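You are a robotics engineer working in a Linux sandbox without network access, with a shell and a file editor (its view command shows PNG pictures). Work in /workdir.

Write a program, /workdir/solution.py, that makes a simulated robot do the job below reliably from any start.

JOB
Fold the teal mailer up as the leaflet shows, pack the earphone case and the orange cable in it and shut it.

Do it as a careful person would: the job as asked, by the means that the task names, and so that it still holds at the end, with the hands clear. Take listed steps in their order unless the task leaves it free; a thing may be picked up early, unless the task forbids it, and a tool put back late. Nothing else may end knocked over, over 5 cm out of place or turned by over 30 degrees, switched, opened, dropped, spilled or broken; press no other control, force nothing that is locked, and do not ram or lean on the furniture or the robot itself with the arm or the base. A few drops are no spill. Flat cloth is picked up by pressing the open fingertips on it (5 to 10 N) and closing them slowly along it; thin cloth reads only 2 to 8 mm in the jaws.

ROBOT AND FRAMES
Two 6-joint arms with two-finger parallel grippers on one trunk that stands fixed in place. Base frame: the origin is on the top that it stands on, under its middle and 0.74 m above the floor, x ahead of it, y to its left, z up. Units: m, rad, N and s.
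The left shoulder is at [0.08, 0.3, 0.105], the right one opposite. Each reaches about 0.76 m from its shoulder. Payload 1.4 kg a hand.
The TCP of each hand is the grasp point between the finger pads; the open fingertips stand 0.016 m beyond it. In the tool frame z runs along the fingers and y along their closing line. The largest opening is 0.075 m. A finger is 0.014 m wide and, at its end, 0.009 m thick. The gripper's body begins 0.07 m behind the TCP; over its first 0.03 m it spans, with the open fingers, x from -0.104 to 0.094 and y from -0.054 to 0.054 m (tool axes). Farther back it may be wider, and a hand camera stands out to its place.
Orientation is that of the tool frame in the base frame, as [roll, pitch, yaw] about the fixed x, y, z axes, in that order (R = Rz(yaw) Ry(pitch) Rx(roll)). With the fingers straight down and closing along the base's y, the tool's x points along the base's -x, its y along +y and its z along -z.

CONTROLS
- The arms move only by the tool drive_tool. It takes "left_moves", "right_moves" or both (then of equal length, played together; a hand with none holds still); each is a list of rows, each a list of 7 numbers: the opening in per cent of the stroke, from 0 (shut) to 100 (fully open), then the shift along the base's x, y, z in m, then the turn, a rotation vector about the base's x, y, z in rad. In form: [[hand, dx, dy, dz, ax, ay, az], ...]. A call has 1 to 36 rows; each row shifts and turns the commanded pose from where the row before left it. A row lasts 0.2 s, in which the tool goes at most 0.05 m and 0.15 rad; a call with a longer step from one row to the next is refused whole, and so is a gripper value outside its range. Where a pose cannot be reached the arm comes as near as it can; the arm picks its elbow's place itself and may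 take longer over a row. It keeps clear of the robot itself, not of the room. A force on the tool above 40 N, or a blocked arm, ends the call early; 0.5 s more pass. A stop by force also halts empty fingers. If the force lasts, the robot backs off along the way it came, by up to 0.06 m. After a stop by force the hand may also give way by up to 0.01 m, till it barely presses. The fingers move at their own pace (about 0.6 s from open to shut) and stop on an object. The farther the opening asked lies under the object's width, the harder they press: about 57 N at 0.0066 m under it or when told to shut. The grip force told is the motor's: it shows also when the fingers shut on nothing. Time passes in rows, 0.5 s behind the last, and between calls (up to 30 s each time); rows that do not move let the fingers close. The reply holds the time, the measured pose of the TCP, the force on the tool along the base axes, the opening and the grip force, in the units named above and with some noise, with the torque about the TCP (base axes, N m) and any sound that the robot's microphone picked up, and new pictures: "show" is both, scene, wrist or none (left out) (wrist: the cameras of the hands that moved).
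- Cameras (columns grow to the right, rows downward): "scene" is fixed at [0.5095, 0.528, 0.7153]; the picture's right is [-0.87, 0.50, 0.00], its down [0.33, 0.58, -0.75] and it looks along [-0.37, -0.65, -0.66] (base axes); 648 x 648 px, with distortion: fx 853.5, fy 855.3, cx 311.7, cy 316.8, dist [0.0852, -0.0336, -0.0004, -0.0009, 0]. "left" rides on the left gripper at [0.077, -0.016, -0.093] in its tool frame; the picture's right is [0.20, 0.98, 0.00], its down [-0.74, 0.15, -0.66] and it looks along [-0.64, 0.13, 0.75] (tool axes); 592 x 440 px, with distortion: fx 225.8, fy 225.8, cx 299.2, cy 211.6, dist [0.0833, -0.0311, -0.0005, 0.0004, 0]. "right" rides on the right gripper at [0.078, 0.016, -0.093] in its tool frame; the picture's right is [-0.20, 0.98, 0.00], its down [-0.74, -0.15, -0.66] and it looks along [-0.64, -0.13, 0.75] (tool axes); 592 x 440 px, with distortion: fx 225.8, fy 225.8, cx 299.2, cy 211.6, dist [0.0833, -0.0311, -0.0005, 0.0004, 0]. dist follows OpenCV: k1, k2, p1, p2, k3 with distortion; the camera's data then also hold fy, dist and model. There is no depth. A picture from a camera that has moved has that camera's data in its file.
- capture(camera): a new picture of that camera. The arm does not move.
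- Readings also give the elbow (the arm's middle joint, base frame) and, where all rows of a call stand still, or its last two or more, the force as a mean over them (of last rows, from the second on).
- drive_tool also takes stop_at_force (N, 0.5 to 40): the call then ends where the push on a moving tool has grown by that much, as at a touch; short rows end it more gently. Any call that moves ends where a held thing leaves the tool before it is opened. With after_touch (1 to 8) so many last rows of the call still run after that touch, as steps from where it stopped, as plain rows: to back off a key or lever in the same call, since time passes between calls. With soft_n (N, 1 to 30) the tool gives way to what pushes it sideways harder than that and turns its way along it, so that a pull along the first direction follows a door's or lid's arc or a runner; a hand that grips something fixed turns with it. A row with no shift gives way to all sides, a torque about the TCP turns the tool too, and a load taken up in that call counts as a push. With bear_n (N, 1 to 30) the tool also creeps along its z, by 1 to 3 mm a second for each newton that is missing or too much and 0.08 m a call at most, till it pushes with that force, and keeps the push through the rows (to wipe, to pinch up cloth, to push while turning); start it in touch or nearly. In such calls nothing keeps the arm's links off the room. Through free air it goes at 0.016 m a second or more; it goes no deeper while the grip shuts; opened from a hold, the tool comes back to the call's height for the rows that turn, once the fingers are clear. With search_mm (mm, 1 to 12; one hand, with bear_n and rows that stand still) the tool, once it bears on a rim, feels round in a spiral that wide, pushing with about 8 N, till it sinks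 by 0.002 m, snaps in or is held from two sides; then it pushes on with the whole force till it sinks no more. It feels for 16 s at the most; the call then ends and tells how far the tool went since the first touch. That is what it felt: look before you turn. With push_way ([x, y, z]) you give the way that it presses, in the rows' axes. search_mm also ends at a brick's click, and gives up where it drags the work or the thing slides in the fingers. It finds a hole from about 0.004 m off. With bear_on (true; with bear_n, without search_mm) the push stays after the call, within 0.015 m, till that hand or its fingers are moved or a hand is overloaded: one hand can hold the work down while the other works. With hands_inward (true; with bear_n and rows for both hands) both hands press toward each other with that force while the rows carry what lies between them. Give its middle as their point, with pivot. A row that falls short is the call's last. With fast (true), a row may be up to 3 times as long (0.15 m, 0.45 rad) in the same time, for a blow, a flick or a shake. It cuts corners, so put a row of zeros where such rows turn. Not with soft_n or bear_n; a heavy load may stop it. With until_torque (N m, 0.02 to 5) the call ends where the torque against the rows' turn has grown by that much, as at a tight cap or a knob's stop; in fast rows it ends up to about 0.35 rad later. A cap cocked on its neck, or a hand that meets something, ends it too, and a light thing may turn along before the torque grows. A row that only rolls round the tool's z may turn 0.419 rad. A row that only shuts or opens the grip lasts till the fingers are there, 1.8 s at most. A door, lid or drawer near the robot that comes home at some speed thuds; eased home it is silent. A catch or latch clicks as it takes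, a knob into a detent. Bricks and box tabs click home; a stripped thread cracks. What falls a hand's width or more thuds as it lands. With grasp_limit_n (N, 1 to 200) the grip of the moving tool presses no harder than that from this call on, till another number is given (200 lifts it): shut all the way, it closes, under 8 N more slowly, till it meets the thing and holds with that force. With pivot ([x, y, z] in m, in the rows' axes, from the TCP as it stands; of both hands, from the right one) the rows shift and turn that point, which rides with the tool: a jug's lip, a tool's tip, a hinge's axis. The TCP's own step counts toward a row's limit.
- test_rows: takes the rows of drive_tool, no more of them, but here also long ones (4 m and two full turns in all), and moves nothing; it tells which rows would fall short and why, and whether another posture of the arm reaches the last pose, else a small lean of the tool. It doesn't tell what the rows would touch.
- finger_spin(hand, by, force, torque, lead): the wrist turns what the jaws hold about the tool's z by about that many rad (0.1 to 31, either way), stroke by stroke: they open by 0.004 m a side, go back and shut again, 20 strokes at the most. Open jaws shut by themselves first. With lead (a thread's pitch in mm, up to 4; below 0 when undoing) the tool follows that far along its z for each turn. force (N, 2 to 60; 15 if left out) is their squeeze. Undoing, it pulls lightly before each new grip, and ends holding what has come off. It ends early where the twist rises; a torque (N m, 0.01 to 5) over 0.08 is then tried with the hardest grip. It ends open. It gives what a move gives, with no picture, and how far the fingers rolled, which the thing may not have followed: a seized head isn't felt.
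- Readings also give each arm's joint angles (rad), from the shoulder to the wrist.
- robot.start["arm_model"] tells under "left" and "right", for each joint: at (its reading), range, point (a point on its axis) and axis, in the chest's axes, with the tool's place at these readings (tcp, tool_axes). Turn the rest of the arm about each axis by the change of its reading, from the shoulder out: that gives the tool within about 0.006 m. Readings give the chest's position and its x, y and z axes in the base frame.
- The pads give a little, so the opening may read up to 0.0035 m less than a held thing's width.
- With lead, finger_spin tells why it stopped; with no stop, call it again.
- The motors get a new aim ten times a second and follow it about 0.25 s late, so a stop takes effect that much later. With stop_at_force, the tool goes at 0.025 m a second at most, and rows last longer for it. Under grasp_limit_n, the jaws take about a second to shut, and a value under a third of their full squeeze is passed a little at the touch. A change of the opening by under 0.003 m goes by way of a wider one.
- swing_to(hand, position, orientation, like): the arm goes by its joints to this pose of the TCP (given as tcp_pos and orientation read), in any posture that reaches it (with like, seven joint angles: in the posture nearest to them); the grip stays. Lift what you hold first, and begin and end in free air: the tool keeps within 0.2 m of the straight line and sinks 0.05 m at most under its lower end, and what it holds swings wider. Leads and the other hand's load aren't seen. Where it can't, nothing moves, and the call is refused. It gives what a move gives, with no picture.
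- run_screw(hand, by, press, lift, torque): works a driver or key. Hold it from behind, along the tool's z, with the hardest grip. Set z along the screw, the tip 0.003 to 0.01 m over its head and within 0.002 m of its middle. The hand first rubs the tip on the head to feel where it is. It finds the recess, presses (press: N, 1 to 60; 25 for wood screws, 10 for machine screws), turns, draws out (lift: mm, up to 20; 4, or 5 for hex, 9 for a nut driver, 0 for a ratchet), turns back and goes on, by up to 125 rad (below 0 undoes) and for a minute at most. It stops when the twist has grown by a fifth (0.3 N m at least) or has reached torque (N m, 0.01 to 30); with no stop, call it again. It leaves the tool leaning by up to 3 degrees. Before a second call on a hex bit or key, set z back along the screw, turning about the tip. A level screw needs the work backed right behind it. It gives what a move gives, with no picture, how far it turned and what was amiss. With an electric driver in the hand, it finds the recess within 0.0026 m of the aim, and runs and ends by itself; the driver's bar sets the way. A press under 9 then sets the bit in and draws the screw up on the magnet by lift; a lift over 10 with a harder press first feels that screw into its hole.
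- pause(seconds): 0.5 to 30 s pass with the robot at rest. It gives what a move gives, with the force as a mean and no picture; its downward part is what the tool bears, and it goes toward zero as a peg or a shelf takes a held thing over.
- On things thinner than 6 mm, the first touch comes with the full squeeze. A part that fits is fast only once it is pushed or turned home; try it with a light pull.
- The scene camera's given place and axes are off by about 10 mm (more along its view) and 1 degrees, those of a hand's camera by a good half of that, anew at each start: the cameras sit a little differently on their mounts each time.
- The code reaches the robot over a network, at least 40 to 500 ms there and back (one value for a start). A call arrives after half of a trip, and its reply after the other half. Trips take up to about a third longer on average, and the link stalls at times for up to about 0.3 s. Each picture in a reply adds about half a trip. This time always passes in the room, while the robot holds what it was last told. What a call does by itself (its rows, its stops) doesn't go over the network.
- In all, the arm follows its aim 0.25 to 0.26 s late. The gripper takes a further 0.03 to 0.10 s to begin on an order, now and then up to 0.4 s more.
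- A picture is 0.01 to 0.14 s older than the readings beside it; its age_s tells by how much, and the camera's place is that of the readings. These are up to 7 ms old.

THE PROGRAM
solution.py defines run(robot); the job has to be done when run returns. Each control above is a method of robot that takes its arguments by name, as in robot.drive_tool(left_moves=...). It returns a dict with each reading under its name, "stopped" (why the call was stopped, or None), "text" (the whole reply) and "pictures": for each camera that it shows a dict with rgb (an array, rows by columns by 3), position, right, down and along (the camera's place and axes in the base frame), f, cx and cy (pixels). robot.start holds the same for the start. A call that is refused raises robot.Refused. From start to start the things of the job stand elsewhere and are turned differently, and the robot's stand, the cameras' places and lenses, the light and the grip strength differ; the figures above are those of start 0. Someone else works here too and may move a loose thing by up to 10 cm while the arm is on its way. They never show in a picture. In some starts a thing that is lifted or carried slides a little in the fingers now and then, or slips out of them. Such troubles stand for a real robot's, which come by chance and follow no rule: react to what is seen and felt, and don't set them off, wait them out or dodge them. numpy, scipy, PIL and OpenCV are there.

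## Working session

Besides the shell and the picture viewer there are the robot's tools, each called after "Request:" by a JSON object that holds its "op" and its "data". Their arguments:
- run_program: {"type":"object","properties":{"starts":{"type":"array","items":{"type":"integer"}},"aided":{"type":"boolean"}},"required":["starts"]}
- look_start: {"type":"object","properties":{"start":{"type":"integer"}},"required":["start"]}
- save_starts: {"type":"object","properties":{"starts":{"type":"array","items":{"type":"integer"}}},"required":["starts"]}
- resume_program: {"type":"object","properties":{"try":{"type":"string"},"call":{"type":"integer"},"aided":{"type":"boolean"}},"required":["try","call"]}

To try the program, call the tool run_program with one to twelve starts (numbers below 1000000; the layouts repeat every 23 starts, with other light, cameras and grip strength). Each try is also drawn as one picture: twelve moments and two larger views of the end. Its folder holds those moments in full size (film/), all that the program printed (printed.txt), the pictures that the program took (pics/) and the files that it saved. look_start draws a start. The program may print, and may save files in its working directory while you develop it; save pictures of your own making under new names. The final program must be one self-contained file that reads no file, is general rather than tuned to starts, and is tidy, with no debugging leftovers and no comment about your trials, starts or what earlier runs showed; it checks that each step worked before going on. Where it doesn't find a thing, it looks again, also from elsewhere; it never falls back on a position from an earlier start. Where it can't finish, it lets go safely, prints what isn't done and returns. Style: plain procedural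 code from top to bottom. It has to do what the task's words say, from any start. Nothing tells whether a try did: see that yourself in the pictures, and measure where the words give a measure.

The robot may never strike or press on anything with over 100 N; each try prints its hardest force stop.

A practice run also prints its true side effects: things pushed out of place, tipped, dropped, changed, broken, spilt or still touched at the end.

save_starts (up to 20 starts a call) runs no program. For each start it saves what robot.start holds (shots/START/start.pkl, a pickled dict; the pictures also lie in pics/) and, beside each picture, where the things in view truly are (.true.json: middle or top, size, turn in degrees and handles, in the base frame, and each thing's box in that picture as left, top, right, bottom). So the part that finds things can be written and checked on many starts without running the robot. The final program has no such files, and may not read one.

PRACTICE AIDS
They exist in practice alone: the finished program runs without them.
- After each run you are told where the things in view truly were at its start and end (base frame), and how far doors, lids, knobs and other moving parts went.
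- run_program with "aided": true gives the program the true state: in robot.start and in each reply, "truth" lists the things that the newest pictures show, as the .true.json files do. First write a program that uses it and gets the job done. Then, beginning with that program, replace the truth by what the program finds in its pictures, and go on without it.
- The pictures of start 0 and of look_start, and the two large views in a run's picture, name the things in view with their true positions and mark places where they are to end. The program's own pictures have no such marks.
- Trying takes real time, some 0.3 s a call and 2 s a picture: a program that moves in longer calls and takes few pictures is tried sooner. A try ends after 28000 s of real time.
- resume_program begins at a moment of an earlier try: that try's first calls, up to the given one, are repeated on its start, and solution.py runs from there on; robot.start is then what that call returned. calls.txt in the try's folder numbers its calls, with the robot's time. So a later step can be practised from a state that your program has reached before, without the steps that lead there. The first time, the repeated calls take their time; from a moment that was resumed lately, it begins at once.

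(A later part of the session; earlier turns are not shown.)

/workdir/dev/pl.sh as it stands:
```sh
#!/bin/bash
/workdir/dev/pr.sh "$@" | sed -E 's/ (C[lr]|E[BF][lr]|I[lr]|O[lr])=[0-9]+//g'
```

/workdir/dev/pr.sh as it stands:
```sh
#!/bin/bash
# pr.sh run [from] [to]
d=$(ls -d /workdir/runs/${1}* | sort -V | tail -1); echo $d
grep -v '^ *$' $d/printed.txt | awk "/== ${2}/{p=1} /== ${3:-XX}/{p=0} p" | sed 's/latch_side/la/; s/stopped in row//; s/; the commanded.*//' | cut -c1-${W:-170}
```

```bash
cd /workdir; for r in runs/108_*; do echo "== $r"; grep -E "Trouble|INJECT|MODE|BREAK|OVER|Not done|END|STOP|stop" $r/printed.txt | cut -c1-170; done
```

```text
== runs/108_start211
MODE 2
   OVER earphone case 264.8 [-76.7 295.8   0. ]
   OVER earphone case -11.4 [ 9.5 23.1  0. ]
   OVER orange cable 372.4 [ -49.5 -422.5    0. ]
   OVER orange cable -17.4 [-25.  -10.4   0. ]
   BREAK 1.3 True 48.0
INJECT break
   BREAK 2.3 True 48.0
INJECT release
Trouble in shutting the lid: injected
   BREAK 1.3 True 61.08185522453019
   STOP stopped in row 1 (left hand): the held thing left the tool; the commanded pose is now the measured one
   STOP stopped in row 3 (left hand): the held thing left the tool; the commanded pose is now the measured one
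END 557 t873 None 
== runs/108_start212
MODE 1
   OVER earphone case 271.1 [-76.8 301.5   0. ]
   OVER earphone case -11.4 [13.2 23.   0. ]
   OVER orange cable 390.9 [-158.4 -435.3    0. ]
   OVER orange cable -17.9 [-21.9  -9.7   0. ]
   STOP stopped in row 3 (left hand): the held thing left the tool; the commanded pose is now the measured one
   BREAK 1.3 False -0.9969854117151751
   BREAK 2.3 False 0.012511507138540878
   BREAK 3.2 False -0.9573794676166631
Trouble in shutting the lid: the tuck flap does not bend
   BREAK 1.3 True 48.97048772115618
   STOP stopped in row 3 (left hand): the held thing left the tool; the commanded pose is now the measured one
INJECT a wing of the lid stands out
Trouble in shutting the lid: a wing of the lid stands out
   BREAK 1.3 True 70.02664886643565
   STOP stopped in row 2 (left hand): the held thing left the tool; the commanded pose is now the measured one
   STOP stopped in row 2 (left hand): the held thing left the tool; the commanded pose is now the measured one
END 645 t1146 None 
== runs/108_start213
MODE 1
   OVER earphone case 267.3 [-77.5 298.2   0. ]
   OVER earphone case -5.9 [13.9 28.8  0. ]
   OVER orange cable 396.4 [-156.1 -440.8    0. ]
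   OVER orange cable -16.3 [-20.6 -11.5   0. ]
   BREAK 1.3 True 61.92750276137757
   STOP stopped in row 2 (left hand): the held thing left the tool; the commanded pose is now the measured one
INJECT a wing of the lid stands out
Trouble in shutting the lid: a wing of the lid stands out
   BREAK 1.3 True 66.67713850392481
   STOP stopped in row 3 (left hand): the held thing left the tool; the commanded pose is now the measured one
   STOP stopped in row 2 (left hand): the held thing left the tool; the commanded pose is now the measured one
END 556 t909 None 
== runs/108_start214
MODE 2
   OVER earphone case 270.1 [-79.7 301.2   0. ]
   OVER earphone case -7.0 [10.2 27.3  0. ]
   OVER orange cable 348.0 [-107.9 -392.3    0. ]
   OVER orange cable -14.5 [-27.5 -10.3   0. ]
   BREAK 1.3 True 56.10088480231023
INJECT break
   BREAK 2.3 True 48.09573691938725
   STOP stopped in row 1 (left hand): the held thing left the tool; the commanded pose is now the measured one
   STOP stopped in row 3 (left hand): the held thing left the tool; the commanded pose is now the measured one
INJECT release
Trouble in shutting the lid: injected
   BREAK 1.3 True 57.67878298201418
   STOP stopped in row 3 (left hand): the held thing left the tool; the commanded pose is now the measured one
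   STOP stopped in row 2 (left hand): the held thing left the tool; the commanded pose is now the measured one
END 571 t843 None 
== runs/108_start215
MODE 1
   OVER earphone case 275.9 [-77.9 306.7   0. ]
   OVER earphone case -9.4 [12.  24.9  0. ]
   OVER orange cable 387.3 [-142.3 -432.3    0. ]
   OVER orange cable -14.8 [-27.   -8.8   0. ]
   BREAK 1.3 True 46.9783395393945
   STOP stopped in row 1 (left hand): the held thing left the tool; the commanded pose is now the measured one
   STOP stopped in row 4 (left hand): the held thing left the tool; the commanded pose is now the measured one
INJECT a wing of the lid stands out
Trouble in shutting the lid: a wing of the lid stands out
   BREAK 1.3 True 68.71014409464935
   STOP stopped in row 3 (left hand): the held thing left the tool; the commanded pose is now the measured one
   STOP stopped in row 2 (left hand): the held thing left the tool; the commanded pose is now the measured one
   STOP stopped in row 2 (left hand): the held thing left the tool; the commanded pose is now the measured one
END 565 t823 None 
== runs/108_start216
MODE 0
   OVER earphone case 270.0 [-82.4 301.    0. ]
   OVER earphone case -9.3 [14.1 25.2  0. ]
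INJECT the earphone case does not lie well in the box
Trouble in packing the earphone case: the earphone case does not lie well in the box
   OVER earphone case 7.5 [17.9 41.8  0. ]
   OVER earphone case 7.5 [17.9 41.8  0. ]
   OVER earphone case -12.9 [13.  14.3  0. ]
   OVER orange cable 390.8 [-156.3 -446.4    0. ]
   OVER orange cable -17.6 [-24.1  -7.8   0. ]
   BREAK 1.3 True 55.52533927580139
   STOP stopped in row 3 (left hand): the held thing left the tool; the commanded pose is now the measured one
   STOP stopped in row 2 (left hand): the held thing left the tool; the commanded pose is now the measured one
INJECT the lid is not down
Trouble in shutting the lid: the lid is not down
END 552 t1021 None 
== runs/108_start217
MODE 2
   OVER earphone case 276.8 [-80.1 308.2   0. ]
   OVER earphone case -10.2 [14.3 24.5  0. ]
   OVER orange cable 383.8 [-105.2 -420.2    0. ]
   OVER orange cable -13.6 [-24.3 -14.2   0. ]
   BREAK 1.3 True 52.829617806021666
INJECT break
   BREAK 2.3 True 44.51567313909449
INJECT release
Trouble in shutting the lid: injected
   BREAK 1.3 True 51.991825615783306
   STOP stopped in row 3 (left hand): the held thing left the tool; the commanded pose is now the measured one
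   STOP stopped in row 4 (left hand): the arm was blocked; the commanded pose is now the measured one
Trouble in shutting the lid: the tuck flap is not held in
   BREAK 1.3 True 51.88434346436021
   STOP stopped in row 3 (left hand): the held thing left the tool; the commanded pose is now the measured one
   STOP stopped in row 2 (left hand): the held thing left the tool; the commanded pose is now the measured one
END 632 t887 None 
== runs/108_start218
MODE 0
   OVER earphone case 269.1 [-88.6 300.1   0. ]
   OVER earphone case -8.2 [17.3 25.9  0. ]
INJECT the earphone case does not lie well in the box
Trouble in packing the earphone case: the earphone case does not lie well in the box
   OVER earphone case 10.2 [19.6 44.3  0. ]
   OVER earphone case 10.2 [19.6 44.3  0. ]
   OVER earphone case -14.9 [10.6  9.3  0. ]
   OVER orange cable 409.9 [-142.6 -453.8    0. ]
   OVER orange cable -11.6 [-29.2  -9.    0. ]
   BREAK 1.3 True 51.8169977706283
   STOP stopped in row 1 (left hand): the held thing left the tool; the commanded pose is now the measured one
   STOP stopped in row 3 (left hand): the held thing left the tool; the commanded pose is now the measured one
   STOP stopped in row 2 (left hand): the held thing left the tool; the commanded pose is now the measured one
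INJECT the lid is not down
Trouble in shutting the lid: the lid is not down
END 553 t885 None 
== runs/108_start219
MODE 2
   STOP stopped in row 4 (right hand): the held thing left the tool; the commanded pose is now the measured one
   OVER earphone case 271.1 [-79.6 302.2   0. ]
   OVER earphone case -7.5 [13.1 27.2  0. ]
   OVER orange cable 341.8 [ -41.  -405.6    0. ]
   OVER orange cable -18.0 [-24.7  -7.8   0. ]
   BREAK 1.3 True 48.0
INJECT break
   BREAK 2.3 True 45.79436562733729
   STOP stopped in row 3 (left hand): the held thing left the tool; the commanded pose is now the measured one
INJECT release
Trouble in shutting the lid: injected
   BREAK 1.3 True 55.404077442148214
   STOP stopped in row 3 (left hand): the held thing left the tool; the commanded pose is now the measured one
   STOP stopped in row 2 (left hand): the held thing left the tool; the commanded pose is now the measured one
END 573 t876 None 
== runs/108_start220
MODE 1
   STOP stopped in row 2 (right hand): the held thing left the tool; the commanded pose is now the measured one
   OVER earphone case 270.6 [-86.1 301.4   0. ]
   OVER earphone case -5.4 [13.  29.1  0. ]
   OVER orange cable 365.7 [ -92.5 -427.3    0. ]
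   OVER orange cable -18.4 [-23.2  -9.3   0. ]
   BREAK 1.3 True 52.832462791148146
   STOP stopped in row 3 (left hand): the held thing left the tool; the commanded pose is now the measured one
   STOP stopped in row 4 (left hand): the held thing left the tool; the commanded pose is now the measured one
INJECT a wing of the lid stands out
Trouble in shutting the lid: a wing of the lid stands out
   BREAK 1.3 True 70.54702232557742
   STOP stopped in row 3 (left hand): the held thing left the tool; the commanded pose is now the measured one
   STOP stopped in row 2 (left hand): the held thing left the tool; the commanded pose is now the measured one
END 555 t868 None 
== runs/108_start221
MODE 2
   OVER earphone case 269.0 [-82.4 300.    0. ]
Trouble in packing the earphone case: the earphone case is not in the hand
   OVER earphone case 223.5 [-155.1  254.5    0. ]
Trouble in packing the earphone case: no grip is in reach
   OVER earphone case 223.8 [-155.5  254.6    0. ]
Trouble in packing the earphone case: no grip is in reach
   OVER earphone case 223.2 [-155.6  254.3    0. ]
Trouble in packing the earphone case: no grip is in reach
   OVER earphone case 223.2 [-155.2  254.3    0. ]
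Trouble in packing the earphone case: no grip is in reach
Not done: packing the earphone case, packing the orange cable, shutting the lid
END 416 t649 None 
== runs/108_start224
MODE 2
   STOP stopped in row 4 (left hand): the force on the tool passed its limit at 40 N (the readings are from after the 
Trouble in rolling the right wall: the mailer is not seen lying as it should
   STOP stopped in row 1 (right hand): the held thing left the tool; the commanded pose is now the measured one
   OVER earphone case 267.7 [-100.5  300.8    0. ]
   OVER earphone case -9.6 [-1.2 25.   0. ]
   OVER orange cable 345.1 [-120.2 -395.     0. ]
   OVER orange cable -17.0 [-23.9  -7.9   0. ]
   BREAK 1.3 True 56.563231438090575
INJECT break
   BREAK 2.3 True 51.35912973285844
   STOP stopped in row 1 (left hand): the held thing left the tool; the commanded pose is now the measured one
INJECT release
Trouble in shutting the lid: injected
   BREAK 1.3 True 54.7653762694173
   STOP stopped in row 3 (left hand): the held thing left the tool; the commanded pose is now the measured one
   STOP stopped in row 2 (left hand): the held thing left the tool; the commanded pose is now the measured one
   STOP stopped in row 2 (left hand): the held thing left the tool; the commanded pose is now the measured one
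   STOP stopped in row 2 (left hand): the held thing left the tool; the commanded pose is now the measured one
   STOP stopped in row 2 (left hand): the held thing left the tool; the commanded pose is now the measured one
END 662 t934 None 
```

```bash
cd /workdir; W=200 dev/pl.sh 108_start212 lid | grep -v REACH | head -90
```

```text
/workdir/runs/108_start212
== lid 390 t742
[391] grip_lid:4 r(-59,-61,104) e(1,1,-2) w2 |   
[395] LOOK check_unmoved:2 305,1,-1 B=86 F=86 L=3 T=2 Wr=-2 [0.8]
[396] carry:6 l(14,172,150) e(-1,2,0) w75 r(-58,-60,104) e(2,2,-3) w2 |   
[400] LOOK fold_wings:10 309,0,0 B=85 F=86 L=3 T=3 [0.86]
[401] fold_wing:2 l(-93,117,122) e(0,3,4) w0 r(-60,-61,104) e(0,1,-2) w2 |   
[402] fold_wing:3 l(-64,119,120) e(-1,2,2) w43 r(-58,-61,105) e(2,1,-1) w2 |   
[403] fold_wing:5 l(-57,112,121) e(1,2,2) w53 r(-57,-61,105) e(3,1,-1) w2 |   
[404] fold_wing:5 l(-52,102,122) e(4,3,3) w57 r(-56,-62,105) e(4,0,-1) w2 |   
[405] fold_wing:5 l(-49,89,123) e(4,3,4) w61 r(-56,-61,106) e(4,1,0) w2 |   
[406] fold_wing:5 l(-53,75,123) e(3,1,6) w57 r(-56,-60,106) e(4,2,0) w2 |   
[407] fold_wing:5 l(-53,65,120) e(2,1,6) w38 r(-57,-62,104) e(3,0,-2) w2 |   
   STOP  3 (left hand): the held thing left the tool
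[409] fold_wing:6 l(-56,59,115) e(3,1,7) w3 r(-58,-63,106) e(3,-1,-1) w2 |   
[410] release_lid:1 r(-62,-165,140) e(-1,0,1) w40 |   
[411] fold_wing:2 l(-57,58,115) e(1,0,6) w3 r(-91,-113,120) e(2,1,3) w0 |   
[412] fold_wing:3 l(-55,56,116) e(4,-2,7) w3 r(-66,-116,118) e(-3,1,-1) w42 |   
[413] fold_wing:5 l(-53,56,116) e(5,-2,7) w3 r(-62,-109,118) e(-4,1,-1) w52 |   
[414] fold_wing:5 l(-53,55,116) e(6,-3,8) w3 r(-55,-98,121) e(1,2,2) w57 |   
[415] fold_wing:5 l(-52,56,115) e(7,-2,7) w3 r(-56,-85,123) e(-3,1,3) w61 |   
[416] fold_wing:5 l(-52,56,115) e(7,-2,7) w3 r(-59,-73,121) e(-3,1,4) w57 |   
[417] fold_wing:5 l(-53,55,115) e(6,-3,7) w3 r(-55,-65,115) e(0,-1,1) w37 |   
[418] fold_wing:6 l(-53,55,115) e(5,-3,7) w3 r(-53,-60,110) e(6,-2,2) w6 |   
[419] release_wing:4 l(-39,158,137) e(-2,-2,-2) w55 |   
[420] fold_wings:15 l(14,170,151) e(-1,0,1) w75 |   
[424] LOOK fold_wings:17 316,-8,1 B=85 F=86 L=3 T=3 Wl=101 Wr=158 [0.84]
[425] break_tuck:14 l(-93,8,213) e(-2,3,-3) w0 |   
[426] insist:4 l(-70,6,215) e(-1,1,-3) w0 r(-63,-51,110) e(-1,0,0) w5 |   
[427] insist:4 l(-59,6,214) e(-1,1,-4) w0 r(-65,-50,110) e(-3,0,1) w5 |   
[428] insist:4 l(-57,6,214) e(-7,1,-3) w0 r(-64,-51,110) e(-2,-1,0) w5 |   
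[429] insist:4 l(-55,6,213) e(-11,1,-1) w0 r(-64,-51,110) e(-2,-1,0) w5 |   
[430] insist:4 l(-54,6,213) e(-16,1,2) w0 r(-63,-51,110) e(-1,-1,1) w5 |   
[431] insist:4 l(-48,3,209) e(-14,-2,2) w0 r(-59,-53,111) e(3,-2,1) w6 |   
[432] insist:4 l(-45,3,208) e(-15,-2,5) w0 r(-58,-53,111) e(4,-2,1) w6 |   
[433] insist:4 l(-44,2,206) e(-18,-3,7) w0 r(-56,-53,111) e(6,-2,1) w6 |   
[434] insist:4 l(-45,0,202) e(-21,-5,9) w0 r(-56,-53,111) e(6,-2,1) w6 |   
[435] insist:4 l(-47,-1,202) e(-25,-6,15) w0 f27 r(-57,-52,111) e(5,-2,1) w6 |   
[436] insist:4 l(-46,-2,201) e(-25,-7,20) w0 f31 r(-56,-52,111) e(6,-2,1) w6 |   
[437] insist:4 l(-47,-2,197) e(-25,-7,23) w0 f35 r(-55,-53,110) e(7,-2,1) w6 |   
[438] insist:4 l(-46,-2,199) e(-24,-7,29) w0 f36 r(-55,-53,110) e(6,-2,0) w6 |   
[439] break_tuck:17 l(-59,28,230) e(0,-2,-3) w0 r(-53,-53,110) e(8,-3,0) w5 |   
[440] break_tuck:19 l(-15,170,153) e(0,0,3) w75 |   
[444] LOOK break_tuck:20 319,-12,-1 B=89 F=86 Wl=100 Wr=163 [0.84]
   BREAK 1.3 False -0.9969854117151751
[445] break_tuck:14 l(-93,7,216) e(-2,2,-1) w0 |   
[446] insist:4 l(-67,7,217) e(1,2,-1) w0 r(-56,-50,110) e(-2,1,0) w5 |   
[447] insist:4 l(-55,7,216) e(3,2,-2) w0 r(-56,-51,111) e(-2,0,0) w5 |   
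[448] insist:4 l(-49,8,215) e(2,3,-1) w0 r(-57,-50,110) e(-3,1,0) w6 |   
[449] insist:4 l(-46,7,214) e(-3,2,0) w0 r(-59,-50,110) e(-4,1,0) w5 |   
[450] insist:4 l(-45,6,212) e(-6,1,1) w0 r(-59,-52,111) e(-5,-1,0) w6 |   
[451] insist:4 l(-44,5,209) e(-10,0,1) w0 r(-58,-52,110) e(-4,-1,0) w6 |   
[452] insist:4 l(-45,4,207) e(-15,-1,4) w0 r(-58,-53,110) e(-3,-2,0) w6 |   
[453] insist:4 l(-47,3,200) e(-20,-2,2) w0 r(-57,-53,110) e(-3,-2,-1) w6 |   
[454] insist:4 l(-43,2,200) e(-19,-3,7) w0 f26 r(-55,-53,109) e(-1,-3,-2) w6 |   
[455] insist:4 l(-39,-1,200) e(-16,-6,13) w0 f26 r(-50,-55,109) e(4,-4,-1) w6 |   
[456] insist:4 l(-36,-2,200) e(-15,-7,19) w0 f27 r(-47,-56,109) e(8,-5,-1) w6 |   
[457] insist:4 l(-35,-3,196) e(-13,-8,21) w0 f33 r(-46,-56,109) e(8,-5,-1) w6 |   
[458] insist:4 l(-35,-4,196) e(-13,-9,26) w0 f34 r(-46,-55,109) e(8,-4,-1) w6 |   
[459] break_tuck:17 l(-61,29,230) e(-2,-1,-4) w0 r(-47,-56,110) e(8,-5,-1) w5 |   
[460] break_tuck:19 l(-13,171,149) e(2,1,-1) w75 |   
[464] LOOK break_tuck:20 327,-18,-3 B=91 F=86 L=-2 Wl=102 Wr=159 [0.81]
   BREAK 2.3 False 0.012511507138540878
[465] break_tuck:14 l(-94,4,212) e(-3,-1,-4) w0 |   
[466] insist:4 l(-68,5,216) e(1,0,-3) w0 r(-55,-51,110) e(-2,0,-1) w5 |   
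[467] insist:4 l(-55,7,215) e(3,2,-4) w0 r(-58,-51,110) e(-4,0,0) w5 |   
[468] insist:4 l(-49,7,213) e(2,2,-4) w0 r(-61,-50,110) e(-7,0,0) w5 |   
[469] insist:4 l(-46,8,211) e(-2,3,-3) w0 r(-62,-50,111) e(-8,1,0) w5 |   
[470] insist:4 l(-43,8,209) e(-5,3,-2) w0 r(-62,-50,110) e(-9,1,0) w6 |   
[471] insist:4 l(-43,7,206) e(-9,2,-1) w0 r(-61,-50,110) e(-8,0,0) w6 |   
[472] insist:4 l(-41,6,204) e(-11,1,1) w0 r(-60,-51,110) e(-6,0,-1) w6 |   
[473] insist:4 l(-41,6,198) e(-14,1,0) w0 r(-58,-52,109) e(-4,-1,-1) w6 |   
[474] insist:4 l(-39,3,198) e(-15,-2,5) w0 f26 r(-53,-53,108) e(1,-3,-2) w6 |   
[475] insist:4 l(-32,-1,199) e(-10,-6,12) w0 r(-43,-56,109) e(11,-5,-2) w5 |   
[476] insist:4 l(-28,-4,200) e(-6,-9,19) w0 r(-34,-58,109) e(20,-7,-1) w5 |   
[477] insist:4 l(-28,-4,199) e(-6,-9,25) w0 f27 r(-32,-58,109) e(22,-7,-1) w5 |   
[478] insist:4 l(-28,-6,199) e(-5,-11,29) w0 f30 r(-32,-58,110) e(22,-7,0) w6 |   
[479] break_tuck:17 l(-61,29,229) e(-2,-1,-4) w0 r(-44,-54,110) e(10,-3,0) w5 |   
[480] break_tuck:19 l(-16,167,151) e(-1,-3,1) w75 |   
[484] LOOK break_tuck:20 337,-22,-4 B=91 F=87 L=-2 Wl=102 Wr=164 [0.8]
   BREAK 3.2 False -0.9573794676166631
[485] release_wing:4 r(-39,-160,139) e(-2,0,0) w55 |   
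Trouble in shutting the lid: the tuck flap does not bend
[486] withdraw:16 l(-32,220,209) e(-3,-4,-4) w75 |   
[487] withdraw:16 r(-37,-214,194) e(3,3,-2) w75 |   
[488] withdraw:19 l(-34,218,207) e(-2,-1,-2) w75 |   
[489] withdraw:19 r(-35,-214,193) e(2,0,-1) w75 |   
[490] withdraw:20 l(-100,305,140) e(-2,-1,0) w75 r(-56,-274,142) e(2,-1,2) w75 |   
[495] regroup:7 l(20,175,123) e(-2,3,-2) w75 r(21,-175,127) e(-1,-3,2) w75 |   
[499] LOOK regroup:8 332,-18,-6 B=91 F=86 Wl=102 Wr=103 [0.79]
```

```bash
cd /workdir; W=200 dev/pl.sh 108_start224 sideR centre | grep -v REACH | head -120
```

```text
/workdir/runs/108_start224
== sideR 282 t458
[283] settle:7 l(23,177,117) e(1,6,-8) w75 |   
[284] settle:7 l(25,178,115) e(3,6,-10) w75 |   
[285] settle:7 r(26,-150,125) e(1,-1,0) w74 |   
[286] settle:7 r(25,-149,125) e(0,0,0) w74 |   
[287] grip_front:3 l(56,46,87) e(-2,1,2) w75 |   
[291] LOOK check_unmoved:2 307,-2,11 B=87 F=90 L=-2 Wr=18 [0.87]
[292] grip_front:5 l(57,44,24) e(-1,-1,2) w2 |   
[296] LOOK grip_front:6 304,0,9 B=88 F=86 T=2 Wr=21 [0.72]
[297] carry:6 l(60,45,24) e(2,0,2) w2 r(0,-220,99) e(0,0,-1) w0 |   
[301] LOOK make_way:4 311,-15,-1 B=87 F=86 Wr=21 [0.72]
[302] flatten_wing:7 r(-67,-118,120) e(-3,1,-1) w0 |   
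[304] flatten_wing:9 r(-3,-201,100) e(-3,-1,0) w0 |   
[308] LOOK make_way:7 309,-16,-1 B=84 F=87 T=-2 Wr=8 [0.8]
[309] raise_side:13 l(58,48,31) e(0,-1,0) w2 r(2,-205,15) e(0,-1,0) w0 |   
[310] raise_side:14 l(57,46,20) e(0,2,-2) w2 |   
[311] raise_side:16 r(0,-203,36) e(0,-2,-2) w0 |   
[312] raise_side:16 r(-1,-173,74) e(-1,0,0) w0 |   
[313] raise_side:16 r(0,-138,96) e(0,1,-1) w0 |   
[314] carry:6 l(59,46,25) e(2,2,3) w2 r(0,-139,97) e(0,1,0) w0 |   
LOOK FAILED raise_side:21 [0.47, 0.42]
Trouble in rolling the right wall: the mailer is not seen lying as it should
[319] withdraw:16 r(17,-192,152) e(-3,3,-1) w25 |   
[320] withdraw:16 l(57,83,98) e(-2,-1,-4) w27 |   
[321] withdraw:19 l(39,209,109) e(-1,-1,-1) w27 |   
[322] withdraw:19 r(18,-210,155) e(1,0,2) w25 |   
[323] withdraw:20 l(-112,294,138) e(0,-1,-2) w75 r(26,-267,143) e(2,1,3) w75 |   
[328] regroup:7 l(19,173,126) e(-3,1,1) w75 r(22,-172,126) e(0,0,1) w75 |   
[332] LOOK regroup:8 298,-19,-12 B=83 Cr=-4 F=92 Wr=9 [0.89]
[333] grip_front:3 l(57,44,88) e(-1,-1,3) w75 |   
[337] LOOK check_unmoved:2 298,-19,-12 B=83 Cr=-4 F=91 Wl=-6 Wr=9 [0.87]
[338] grip_front:5 l(58,42,25) e(0,-3,3) w3 |   
[342] LOOK grip_front:6 297,-18,-14 B=85 Cr=-5 F=88 Wl=-4 Wr=11 [0.62]
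[343] carry:6 l(60,41,24) e(3,-2,2) w3 r(0,-219,101) e(0,1,1) w0 |   
[347] LOOK make_way:4 311,-21,-2 B=81 Cr=-8 F=95 L=6 Wr=10 [0.59, 0.67]
[348] flatten_wing:7 r(-75,-118,121) e(-3,0,1) w0 |   
[350] flatten_wing:9 r(1,-200,102) e(1,0,2) w0 |   
[354] LOOK make_way:7 310,-20,-1 B=83 Cr=-8 F=96 L=2 T=-3 Wr=-6 [0.65]
[355] raise_side:13 l(58,48,31) e(1,0,0) w3 r(1,-204,16) e(-1,0,1) w0 |   
[356] raise_side:14 l(57,47,19) e(0,4,-3) w3 |   
[357] raise_side:16 r(-1,-199,39) e(-1,1,2) w0 |   
[358] raise_side:16 r(0,-171,75) e(0,2,1) w0 |   
[359] raise_side:16 r(2,-141,97) e(2,-1,0) w0 |   
[360] carry:6 l(60,46,25) e(2,3,3) w3 r(1,-138,98) e(1,1,1) w0 |   
[364] LOOK raise_side:21 303,-22,-15 B=85 F=98 Wl=-4 Wr=3 [0.36, 0.51]
[365] raise_side:23 l(56,50,18) e(-2,7,-4) w3 r(0,-105,83) e(0,0,2) w75 |   
[366] raise_side:26 r(-6,-72,61) e(2,-1,-2) w61 |   
[367] la:10 r(-8,-70,54) e(2,0,-1) w59 t33 g1 sumnan |   
[368] release_front:1 l(41,131,101) e(1,1,1) w30 |   
[369] la:12 l(23,172,125) e(1,0,0) w74 t-0 g0 sumnan |   
[373] LOOK la:13 307,-19,-16 B=83 F=91 Wr=-2 [0.81]
[374] la:15 r(-11,-72,49) e(1,-2,-2) w55 t24 g0 sumnan |   
[375] curl_down:1 r(-12,-76,37) e(3,2,1) w33 |   
[376] la:22 r(-13,-80,33) e(2,6,1) w25 t-3 g2 sumnan |   
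   STOP  1 (right hand): the held thing left the tool
[378] la:23 r(-14,-78,35) e(1,11,4) w8 t-2 g33 sumnan |   
[379] la:25 r(-14,-78,35) e(1,15,2) w11 t-7 g44 sumnan |   
   HEARD click, click
[380] la:26 r(-16,-70,34) e(-1,27,0) w11 t-9 g48 sumnan |   
[381] la:29 r(-16,-74,35) e(-1,15,3) w9 t-2 g34 sumnan |   
[382] la:33 r(-1,-82,75) e(1,-3,-5) w38 t6 g0 sumnan |   
[383] la:36 r(22,-174,121) e(0,-2,-4) w75 t-1 g0 sumnan |   
[387] LOOK la:37 308,2,-14 B=84 F=91 T=-2 Wr=-3 [0.84]
[388] press_side:8 r(3,-89,62) e(3,-2,-4) w0 |   
[389] press_side:10 r(-1,-91,72) e(-1,-4,-8) w0 |   
[390] press_side:12 r(22,-174,123) e(0,-2,-2) w75 |   
[394] LOOK roll_side:14 308,2,-14 B=84 F=91 T=-2 Wr=-4 [0.85]
```

```bash
cd /workdir; W=200 dev/pl.sh 108_start212 lid | grep -v REACH | sed -n 91,135p; W=200 dev/pl.sh 108_start213 lid | grep -v REACH | sed -n 20,42p;  W=200 dev/pl.sh 108_start214 lid | grep -v REACH | sed -n 20,42p
```

```text
[500] settle:7 l(19,172,124) e(-3,1,-1) w75 |   
[501] settle:7 l(20,169,125) e(-2,-3,0) w75 |   
[502] settle:7 r(22,-174,126) e(0,-2,1) w75 |   
[503] settle:7 r(24,-173,126) e(2,0,1) w75 |   
[504] pinch_wings:2 l(-57,98,121) e(3,-2,2) w49 r(-62,-97,121) e(-2,2,2) w49 |   
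[505] pinch_wings:4 l(-54,86,119) e(1,-1,-1) w57 r(-56,-86,121) e(-1,0,2) w57 |   
[506] pinch_wings:4 l(-58,72,118) e(-2,-2,0) w57 r(-58,-72,120) e(-3,2,2) w57 |   
[507] pinch_wings:4 l(-56,64,114) e(-1,0,0) w37 r(-58,-64,117) e(-3,0,3) w37 |   
[508] pinch_wings:5 l(-58,60,108) e(1,2,0) w5 r(-57,-58,109) e(2,0,1) w4 |   
[509] carry:6 l(-53,59,109) e(6,1,0) w5 r(-53,-59,110) e(6,-1,1) w4 |   
[510] release_wing:4 l(-37,158,138) e(0,-2,-1) w55 |   
[511] fold_wings:15 l(16,168,152) e(1,-2,2) w75 |   
[515] LOOK fold_wings:17 307,-1,1 B=90 F=86 Wl=103 Wr=172 [0.8]
[516] break_tuck:14 l(-92,5,216) e(-1,0,-1) w0 |   
[517] insist:4 l(-66,7,218) e(3,2,0) w0 r(-56,-56,109) e(0,1,0) w4 |   
[518] insist:4 l(-52,6,216) e(6,1,-2) w0 r(-58,-56,110) e(-2,1,1) w4 |   
[519] insist:4 l(-47,7,214) e(4,2,-3) w0 r(-58,-57,109) e(-3,1,0) w4 |   
[520] insist:4 l(-45,7,213) e(-1,2,-1) w0 r(-59,-57,110) e(-3,1,1) w4 |   
[521] insist:4 l(-39,7,210) e(-1,2,-1) w0 r(-59,-57,110) e(-3,1,1) w4 |   
[522] insist:4 l(-35,7,207) e(-1,2,0) w0 r(-58,-57,109) e(-2,0,0) w4 |   
[523] insist:4 l(-30,7,201) e(0,2,-2) w0 r(-58,-58,109) e(-2,0,0) w4 |   
[524] insist:4 l(-25,6,191) e(1,1,-7) w0 r(-58,-58,109) e(-3,0,0) w4 |   
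[525] insist:4 l(-26,6,189) e(-2,1,-4) w0 r(-58,-58,109) e(-2,-1,-1) w4 |   
[526] insist:4 l(-27,3,188) e(-5,-2,1) w0 r(-57,-58,109) e(-1,-1,-1) w4 |   
[527] insist:4 l(-28,0,185) e(-6,-5,4) w0 r(-54,-57,108) e(2,0,-1) w4 |   
[528] insist:4 l(-28,0,181) e(-6,-5,6) w0 r(-53,-57,109) e(2,0,-1) w4 |   
[529] insist:4 l(-27,1,178) e(-5,-4,8) w0 r(-52,-57,109) e(4,0,0) w4 |   
[530] break_tuck:17 l(-56,30,231) e(3,0,-2) w0 r(-53,-57,109) e(2,1,0) w4 |   
[531] break_tuck:19 l(-15,169,153) e(0,-1,3) w75 |   
[535] LOOK break_tuck:20 307,2,3 B=91 F=87 L=-2 T=49 Wl=101 Wr=173 [0.78]
   BREAK 1.3 True 48.97048772115618
[536] take_corner:6 l(-61,7,209) e(1,2,2) w40 |   
[537] insist:4 l(-55,7,195) e(1,2,1) w54 |   
[538] insist:4 l(-55,6,184) e(-2,1,-1) w62 |   
[539] insist:4 l(-54,3,175) e(-3,-2,-2) w67 |   
[540] insist:4 l(-52,5,165) e(-2,0,-2) w70 |   
[541] insist:4 l(-51,6,158) e(-2,1,-1) w70 |   
[542] insist:4 l(-49,4,156) e(0,-1,3) w70 |   
[543] insist:4 l(-46,4,159) e(2,-1,3) w58 |   
[544] insist:4 l(-42,4,162) e(4,-1,3) w46 |   
   STOP  3 (left hand): the held thing left the tool
[546] take_corner:8 l(-46,4,162) e(0,-1,3) w42 |   
[547] release_wing:4 r(-39,-157,140) e(-2,3,1) w54 |   
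[548] take_corner:10 l(-47,10,146) e(0,5,-10) w40 r(15,-168,152) e(0,2,2) w74 |   
[552] LOOK take_corner:11 289,9,6 B=91 F=86 L=11 T=116 Wl=103 Wr=98 [0.86]
[417] fold_wing:5 l(-51,60,113) e(7,2,4) w3 r(-56,-85,120) e(-2,1,0) w62 |   
[418] fold_wing:5 l(-51,60,112) e(8,2,4) w3 r(-58,-72,120) e(-3,2,2) w56 |   
[419] fold_wing:5 l(-52,60,112) e(6,2,3) w4 r(-55,-64,115) e(0,0,0) w37 |   
[420] fold_wing:6 l(-53,61,111) e(6,3,3) w4 r(-56,-57,110) e(3,1,2) w6 |   
[421] release_wing:4 l(-37,161,140) e(0,1,1) w55 |   
[422] fold_wings:15 l(17,172,151) e(2,2,1) w75 |   
[426] LOOK fold_wings:17 310,-1,1 B=85 F=86 L=4 T=3 Wl=101 Wr=172 [0.74]
[427] break_tuck:14 l(-91,8,216) e(0,3,0) w0 |   
[428] insist:4 l(-66,8,218) e(2,3,0) w0 r(-63,-53,110) e(-1,1,0) w6 |   
[429] insist:4 l(-52,8,217) e(6,3,-1) w0 r(-66,-53,110) e(-4,2,0) w6 |   
[430] insist:4 l(-47,8,215) e(3,3,-2) w0 r(-66,-53,110) e(-5,1,0) w7 |   
[431] insist:4 l(-44,7,214) e(-1,2,0) w0 r(-65,-54,109) e(-4,0,-1) w7 |   
[432] insist:4 l(-40,6,212) e(-2,1,1) w0 r(-65,-55,110) e(-3,0,0) w7 |   
[433] insist:4 l(-37,6,210) e(-3,1,2) w0 r(-65,-55,109) e(-3,-1,-1) w7 |   
[434] insist:4 l(-31,5,205) e(-1,0,2) w0 r(-64,-55,109) e(-2,-1,-1) w7 |   
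[435] insist:4 l(-23,5,196) e(3,0,-2) w0 r(-63,-55,109) e(-1,-1,-1) w7 |   
[436] insist:4 l(-23,4,187) e(1,-1,-6) w0 r(-62,-55,109) e(0,-1,-1) w7 |   
[437] insist:4 l(-26,3,184) e(-4,-2,-3) w0 r(-60,-55,109) e(2,-1,-1) w7 |   
[438] insist:4 l(-27,3,184) e(-6,-2,3) w0 r(-56,-55,109) e(5,-1,-1) w6 |   
[439] insist:4 l(-27,3,179) e(-6,-2,4) w0 r(-56,-55,109) e(5,-1,-1) w6 |   
[440] insist:4 l(-28,3,176) e(-5,-2,6) w0 r(-56,-55,110) e(6,-1,0) w6 |   
[441] break_tuck:17 l(-57,31,232) e(2,1,-1) w0 r(-59,-54,110) e(3,0,0) w6 |   
[442] break_tuck:19 l(-14,172,154) e(1,2,4) w75 |   
[417] fold_wing:5 l(-54,59,109) e(5,1,1) w4 r(-57,-84,119) e(-4,2,0) w61 |   
[418] fold_wing:5 l(-54,59,108) e(5,1,0) w4 r(-61,-72,119) e(-5,2,1) w57 |   
[419] fold_wing:5 l(-54,60,107) e(4,2,-1) w4 r(-58,-65,115) e(-3,-1,1) w37 |   
[420] fold_wing:6 l(-55,60,107) e(4,2,-1) w4 r(-56,-58,109) e(3,0,1) w4 |   
[421] release_wing:4 l(-42,161,135) e(-5,1,-4) w55 |   
[422] fold_wings:15 l(14,171,150) e(-1,1,0) w75 |   
[426] LOOK fold_wings:17 305,0,1 B=85 F=87 L=4 T=3 Wl=99 Wr=172 [0.79]
[427] break_tuck:14 l(-95,6,213) e(-4,1,-4) w0 |   
[428] insist:4 l(-70,7,214) e(-1,2,-4) w0 r(-62,-54,109) e(-2,1,0) w4 |   
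[429] insist:4 l(-55,7,213) e(3,2,-6) w0 r(-63,-54,109) e(-3,2,0) w4 |   
[430] insist:4 l(-52,8,211) e(-1,3,-6) w0 r(-63,-54,109) e(-3,2,0) w4 |   
[431] insist:4 l(-48,6,211) e(-5,1,-3) w0 r(-64,-55,109) e(-3,0,0) w4 |   
[432] insist:4 l(-43,6,208) e(-5,1,-3) w0 r(-63,-56,109) e(-2,0,1) w4 |   
[433] insist:4 l(-38,6,204) e(-4,1,-3) w0 r(-62,-56,109) e(-2,0,0) w4 |   
[434] insist:4 l(-33,6,199) e(-3,1,-4) w0 r(-62,-56,108) e(-2,-1,-1) w4 |   
[435] insist:4 l(-31,6,195) e(-5,1,-3) w0 r(-62,-56,109) e(-1,-1,0) w4 |   
[436] insist:4 l(-28,5,190) e(-4,0,-2) w0 r(-60,-56,108) e(0,-1,0) w4 |   
[437] insist:4 l(-21,3,191) e(2,-2,4) w0 r(-58,-56,109) e(2,-1,0) w4 |   
[438] insist:4 l(-15,5,184) e(6,0,3) w0 r(-57,-56,109) e(4,0,0) w4 |   
[439] insist:4 l(-17,4,177) e(5,-1,2) w0 r(-56,-55,108) e(5,0,0) w4 |   
[440] break_tuck:17 l(-61,29,228) e(-2,-1,-6) w0 r(-57,-54,109) e(3,2,0) w4 |   
[441] break_tuck:19 l(-19,174,151) e(-4,4,1) w75 |   
[445] LOOK break_tuck:20 304,3,1 B=87 F=87 L=3 T=56 Wl=100 Wr=157 [0.8]
```

```bash
cd /workdir; cat /tmp/m.py; ls runs/108_start212/pics | tail -50 | tr '\n' ' '; cat dev/shim.py | head -90; ls runs/108_start212 runs/108_start212/film
```

```text
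import sys,glob,cv2,numpy as np
run=sys.argv[1]; names=sys.argv[2].split(',')
ims=[]
for n in names:
    f=glob.glob(f'/workdir/runs/{run}/pics/{int(n):03d}_*.png')[0]
    im=cv2.imread(f)
    if 'scene' in f:
        im=im[100:560,20:640]
    im=cv2.resize(im,(592,440))
    cv2.putText(im,f.split('/')[-1],(5,20),0,0.6,(0,255,255),2)
    ims.append(im)
while len(ims)%3: ims.append(np.zeros_like(ims[0]))
cv2.imwrite('/tmp/m.png',np.vstack([np.hstack(ims[i:i+3]) for i in range(0,len(ims),3)]))
567_scene.json 567_scene.png 582_left.json 582_left.png 583_right.json 583_right.png 584_scene.json 584_scene.png 592_left.json 592_left.png 593_right.json 593_right.png 594_scene.json 594_scene.png 597_left.json 597_left.png 598_right.json 598_right.png 599_scene.json 599_scene.png 613_left.json 613_left.png 614_right.json 614_right.png 615_scene.json 615_scene.png 633_left.json 633_left.png 634_right.json 634_right.png 635_scene.json 635_scene.png 650_left.json 650_left.png 651_right.json 651_right.png 652_scene.json 652_scene.png 664_left.json 664_left.png 665_right.json 665_right.png 666_scene.json 666_scene.png 674_left.json 674_left.png 675_right.json 675_right.png 676_scene.json 676_scene.png 
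# ======== development shim ========
import sys, pickle, copy, base64, traceback, time, zlib
np.set_printoptions(precision=1, suppress=True, linewidth=200)
DEV = dict(n=0, truth=None, looks=[], snaps={}, shift=None, log=[])
def _state(): return copy.deepcopy({k: v for k, v in S.items() if k not in ('robot', 'views', 'reply', 'edge_views')})
class Spy:
    def __init__(o, r): o.r = r; o.start = r.start; o.Refused = r.Refused
    def __getattr__(o, name):
        def f(**k):
            out = getattr(o.r, name)(**k); DEV['n'] += 1
            if out.get('truth'): DEV['truth'] = out['truth']
            if out.get('stopped'): print('   STOP', out['stopped'][:110])
            if name != 'test_rows':
                for l in out['text'].split('\n'):
                    if 'out of reach' in l: print('   REACH', l[:5], l.split('can:')[1][:130])
            if out.get('heard'): print('   HEARD', out['heard'])
            return out
        return f
def _true():
    if not DEV['truth']: return None, np.full(len(KEYS), np.nan), {}
    p, a, by = true_state(DEV['truth'])
    if p is not None and DEV['shift'] is not None:
        p = np.r_[carried(DEV['shift'][0], np.r_[p[:2], 0])[:2], p[2] + DEV['shift'][1]]
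    return p, a, by
def _where():
    f = sys._getframe(2)
    return f'{f.f_code.co_name}:{f.f_lineno - f.f_code.co_firstlineno}'
def _I(x): return ','.join(str(int(round(k))) for k in x)
def _report(tag, hands):
    p, a, by = _true(); inv = np.linalg.inv(mailer_frame(S['place'] if p is None else p)); t = ''
    for s in hands:
        tips = fingertips(s); e = inv[:3, :3] @ (tips[:3, 3] - S['goal'][s][0][:3, 3])
        if tag.startswith('insist'): e = inv[:3, :3] @ (tips[:3, 3] - sys._getframe(2).f_locals['step'][s][0][:3, 3])
        t += f" {NAME[s][0]}({_I(carried(inv, tips[:3, 3]))}) e({_I(e)}) w{read_width(s):.0f}"
        F = np.linalg.norm(S['reply'][NAME[s] + '_wrist_force']); t += f' f{F:.0f}' if F > 24 else ''
    m = by.get('teal mailer', {})
    if 'latch' in tag and hands: t += ' t%.0f g%.0f sum%.1f' % (-hands[0] * np.degrees(np.arcsin((inv @ fingertips(hands[0]))[2, 1])), S['reply'][NAME[hands[0]] + '_grasp_force'], sum(a[index(k, hands[0])] for k in ('outer', 'top', 'inner')))
    print(f"[{DEV['n']}] {tag}{t} |", '' if p is None else _I(p), 'tilt%d' % m['tilt'] if m.get('tilt') else '', _changed(a))
def _changed(a):
    last = DEV.setdefault('shown', np.zeros(len(KEYS))); new = np.abs(a - last) >= 1.5; last[new] = a[new]
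    return ' '.join(f'{n}={x:.0f}' for n, x, k in sorted(zip(SHORT, a, new)) if k)
_move, _look, _calibrate, _spot = move, look, calibrate, spot
def move(*steps, **k):
    tag = _where()
    try: _move(*steps, **k)
    finally: _report(tag, [s for s in (1, -1) if any(s in w for w in steps)])
    if tag in PICS:
        take(1, -1, 0); DEV['log'][-1]['tag'] = 'pic ' + tag
def _keep(views): return [{k: (np.clip(np.dstack(x) - 6, 0, 255).astype(np.uint8) if k == 'rgb' else x) for k, x in v.items() if k not in ('teal', 'hidden')} for v in views]
_take = take
def take(*sides):
    wait(0.5); out = []; DEV['raw'] = []
    for s in sides:
        pic = S['robot'].capture(camera=NAME[s])['pictures'][NAME[s]]; out.append(make_view(s, pic))
        DEV['raw'].append((s, {**pic, 'rgb': cv2.imencode('.png', pic['rgb'])[1]}))
    DEV['log'].append(dict(n=DEV['n'], raw=DEV['raw'], reply={k: v for k, v in S['reply'].items() if k not in ('pictures', 'truth')}, state=_state(), true=_true(), tag=_where()))
    return out
def look(*args, **k):
    tag = _where(); i = len(DEV['log']); t0 = time.process_time()
    DEV['q'] = out = []
    try: _look(*args, **k)
    except Trouble: print('LOOK FAILED', tag, out); raise
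    finally: DEV['log'][i].update(look=(args, k), tag=tag)
    p, a, by = _true()
    if p is None: print(f"[{DEV['n']}] LOOK {tag}", _I(S['place']), show_angles(S['angles']), out); return out
    if TRUTH:
        S['place'] = p; S['angles'] = np.where(np.isnan(a), S['angles'], a)
        print(f"[{DEV['n']}] LOOK {tag}", _I(p), show_angles(S['angles']))
    else:
        print(f"[{DEV['n']}] LOOK {tag}", _I(p), show_angles(a), '|| off', _I(S['place'] - p), show_angles(S['angles'] - a, 8), out)
    return out
_fit = fit
def fit(*a, **k):
    out = _fit(*a, **k)
    if k.get('learn'): print('FIT %.2f' % out)
    return out
def calibrate(*a):
    try: _calibrate(*a)
    finally:
        DEV['shift'] = None; p = _true()[0]
        if p is not None: DEV['shift'] = (mailer_frame(S['place']) @ np.linalg.inv(mailer_frame(p)), S['place'][2] - p[2])
        print('CAL', S['place'], p, 'edge', S.get('edge'), S['errors'][1][:6], S['errors'][-1][:6], S['errors'][0][6:])
def spot(thing, views):
    out = _spot(thing, views); t = _true()[2].get(thing)
    print('   SPOT', thing, out, t and (_I(carried(DEV['shift'][0], np.array(t['centre']) * 1000)), round(t['yaw'] + DEV['shift'][1])))
    return out
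NAMES = 'find park edge lift back front setback earsL earsR sideL sideR centre case cable lid end'.split()
_attempt, _run, _begin, _judge = attempt, run, begin, judge
def judge(*a):
runs/108_start212:
calls.txt
film
film.png
looks.pkl
pics
printed.txt
snaps.pkl
solution.py

runs/108_start212/film:
00_0s.png
01_90s.png
02_229s.png
03_409s.png
04_517s.png
05_629s.png
06_700s.png
07_759s.png
08_885s.png
09_993s.png
10_1075s.png
11_1146s.png
```

```bash
cd /workdir; ls runs/108_start212/pics/*.png | xargs -n1 basename | awk -F_ '$1>400 && $1<570' | tr '\n' ' '; grep -n "" runs/108_start212/calls.txt | sed -n 440,470p | cut -c1-200
```

```text
402_right.png 408_left.png 409_right.png 410_scene.png 417_right.png 420_left.png 421_right.png 422_scene.png 425_left.png 426_right.png 427_scene.png 430_left.png 431_right.png 432_scene.png 454_left.png 455_right.png 456_scene.png 474_left.png 475_right.png 476_scene.png 494_left.png 495_right.png 496_scene.png 514_left.png 515_right.png 516_scene.png 524_left.png 525_right.png 526_scene.png 529_left.png 530_right.png 531_scene.png 545_left.png 546_right.png 547_scene.png 565_left.png 566_right.png 567_scene.png 440:440 824.1 s drive_tool
441:441 825.4 s pause
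442:442 825.8 s capture
443:443 826.3 s capture
444:444 827.0 s capture
445:445 830.3 s drive_tool
446:446 831.8 s drive_tool
447:447 833.1 s drive_tool
448:448 834.4 s drive_tool
449:449 835.7 s drive_tool
450:450 837.0 s drive_tool
451:451 838.3 s drive_tool
452:452 839.6 s drive_tool
453:453 841.0 s drive_tool
454:454 842.3 s drive_tool
455:455 843.4 s drive_tool
456:456 844.6 s drive_tool
457:457 846.1 s drive_tool
458:458 847.4 s drive_tool
459:459 850.9 s drive_tool
460:460 853.2 s drive_tool
461:461 854.6 s pause
462:462 854.9 s capture
463:463 855.5 s capture
464:464 856.1 s capture
465:465 859.4 s drive_tool
466:466 860.8 s drive_tool
467:467 862.2 s drive_tool
468:468 863.5 s drive_tool
469:469 864.8 s drive_tool
470:470 866.0 s drive_tool
```

```bash
cd /workdir; python3 /tmp/m.py 108_start212 454,455,456,474,475,476,545,546,547
```

```text
(no output)
```

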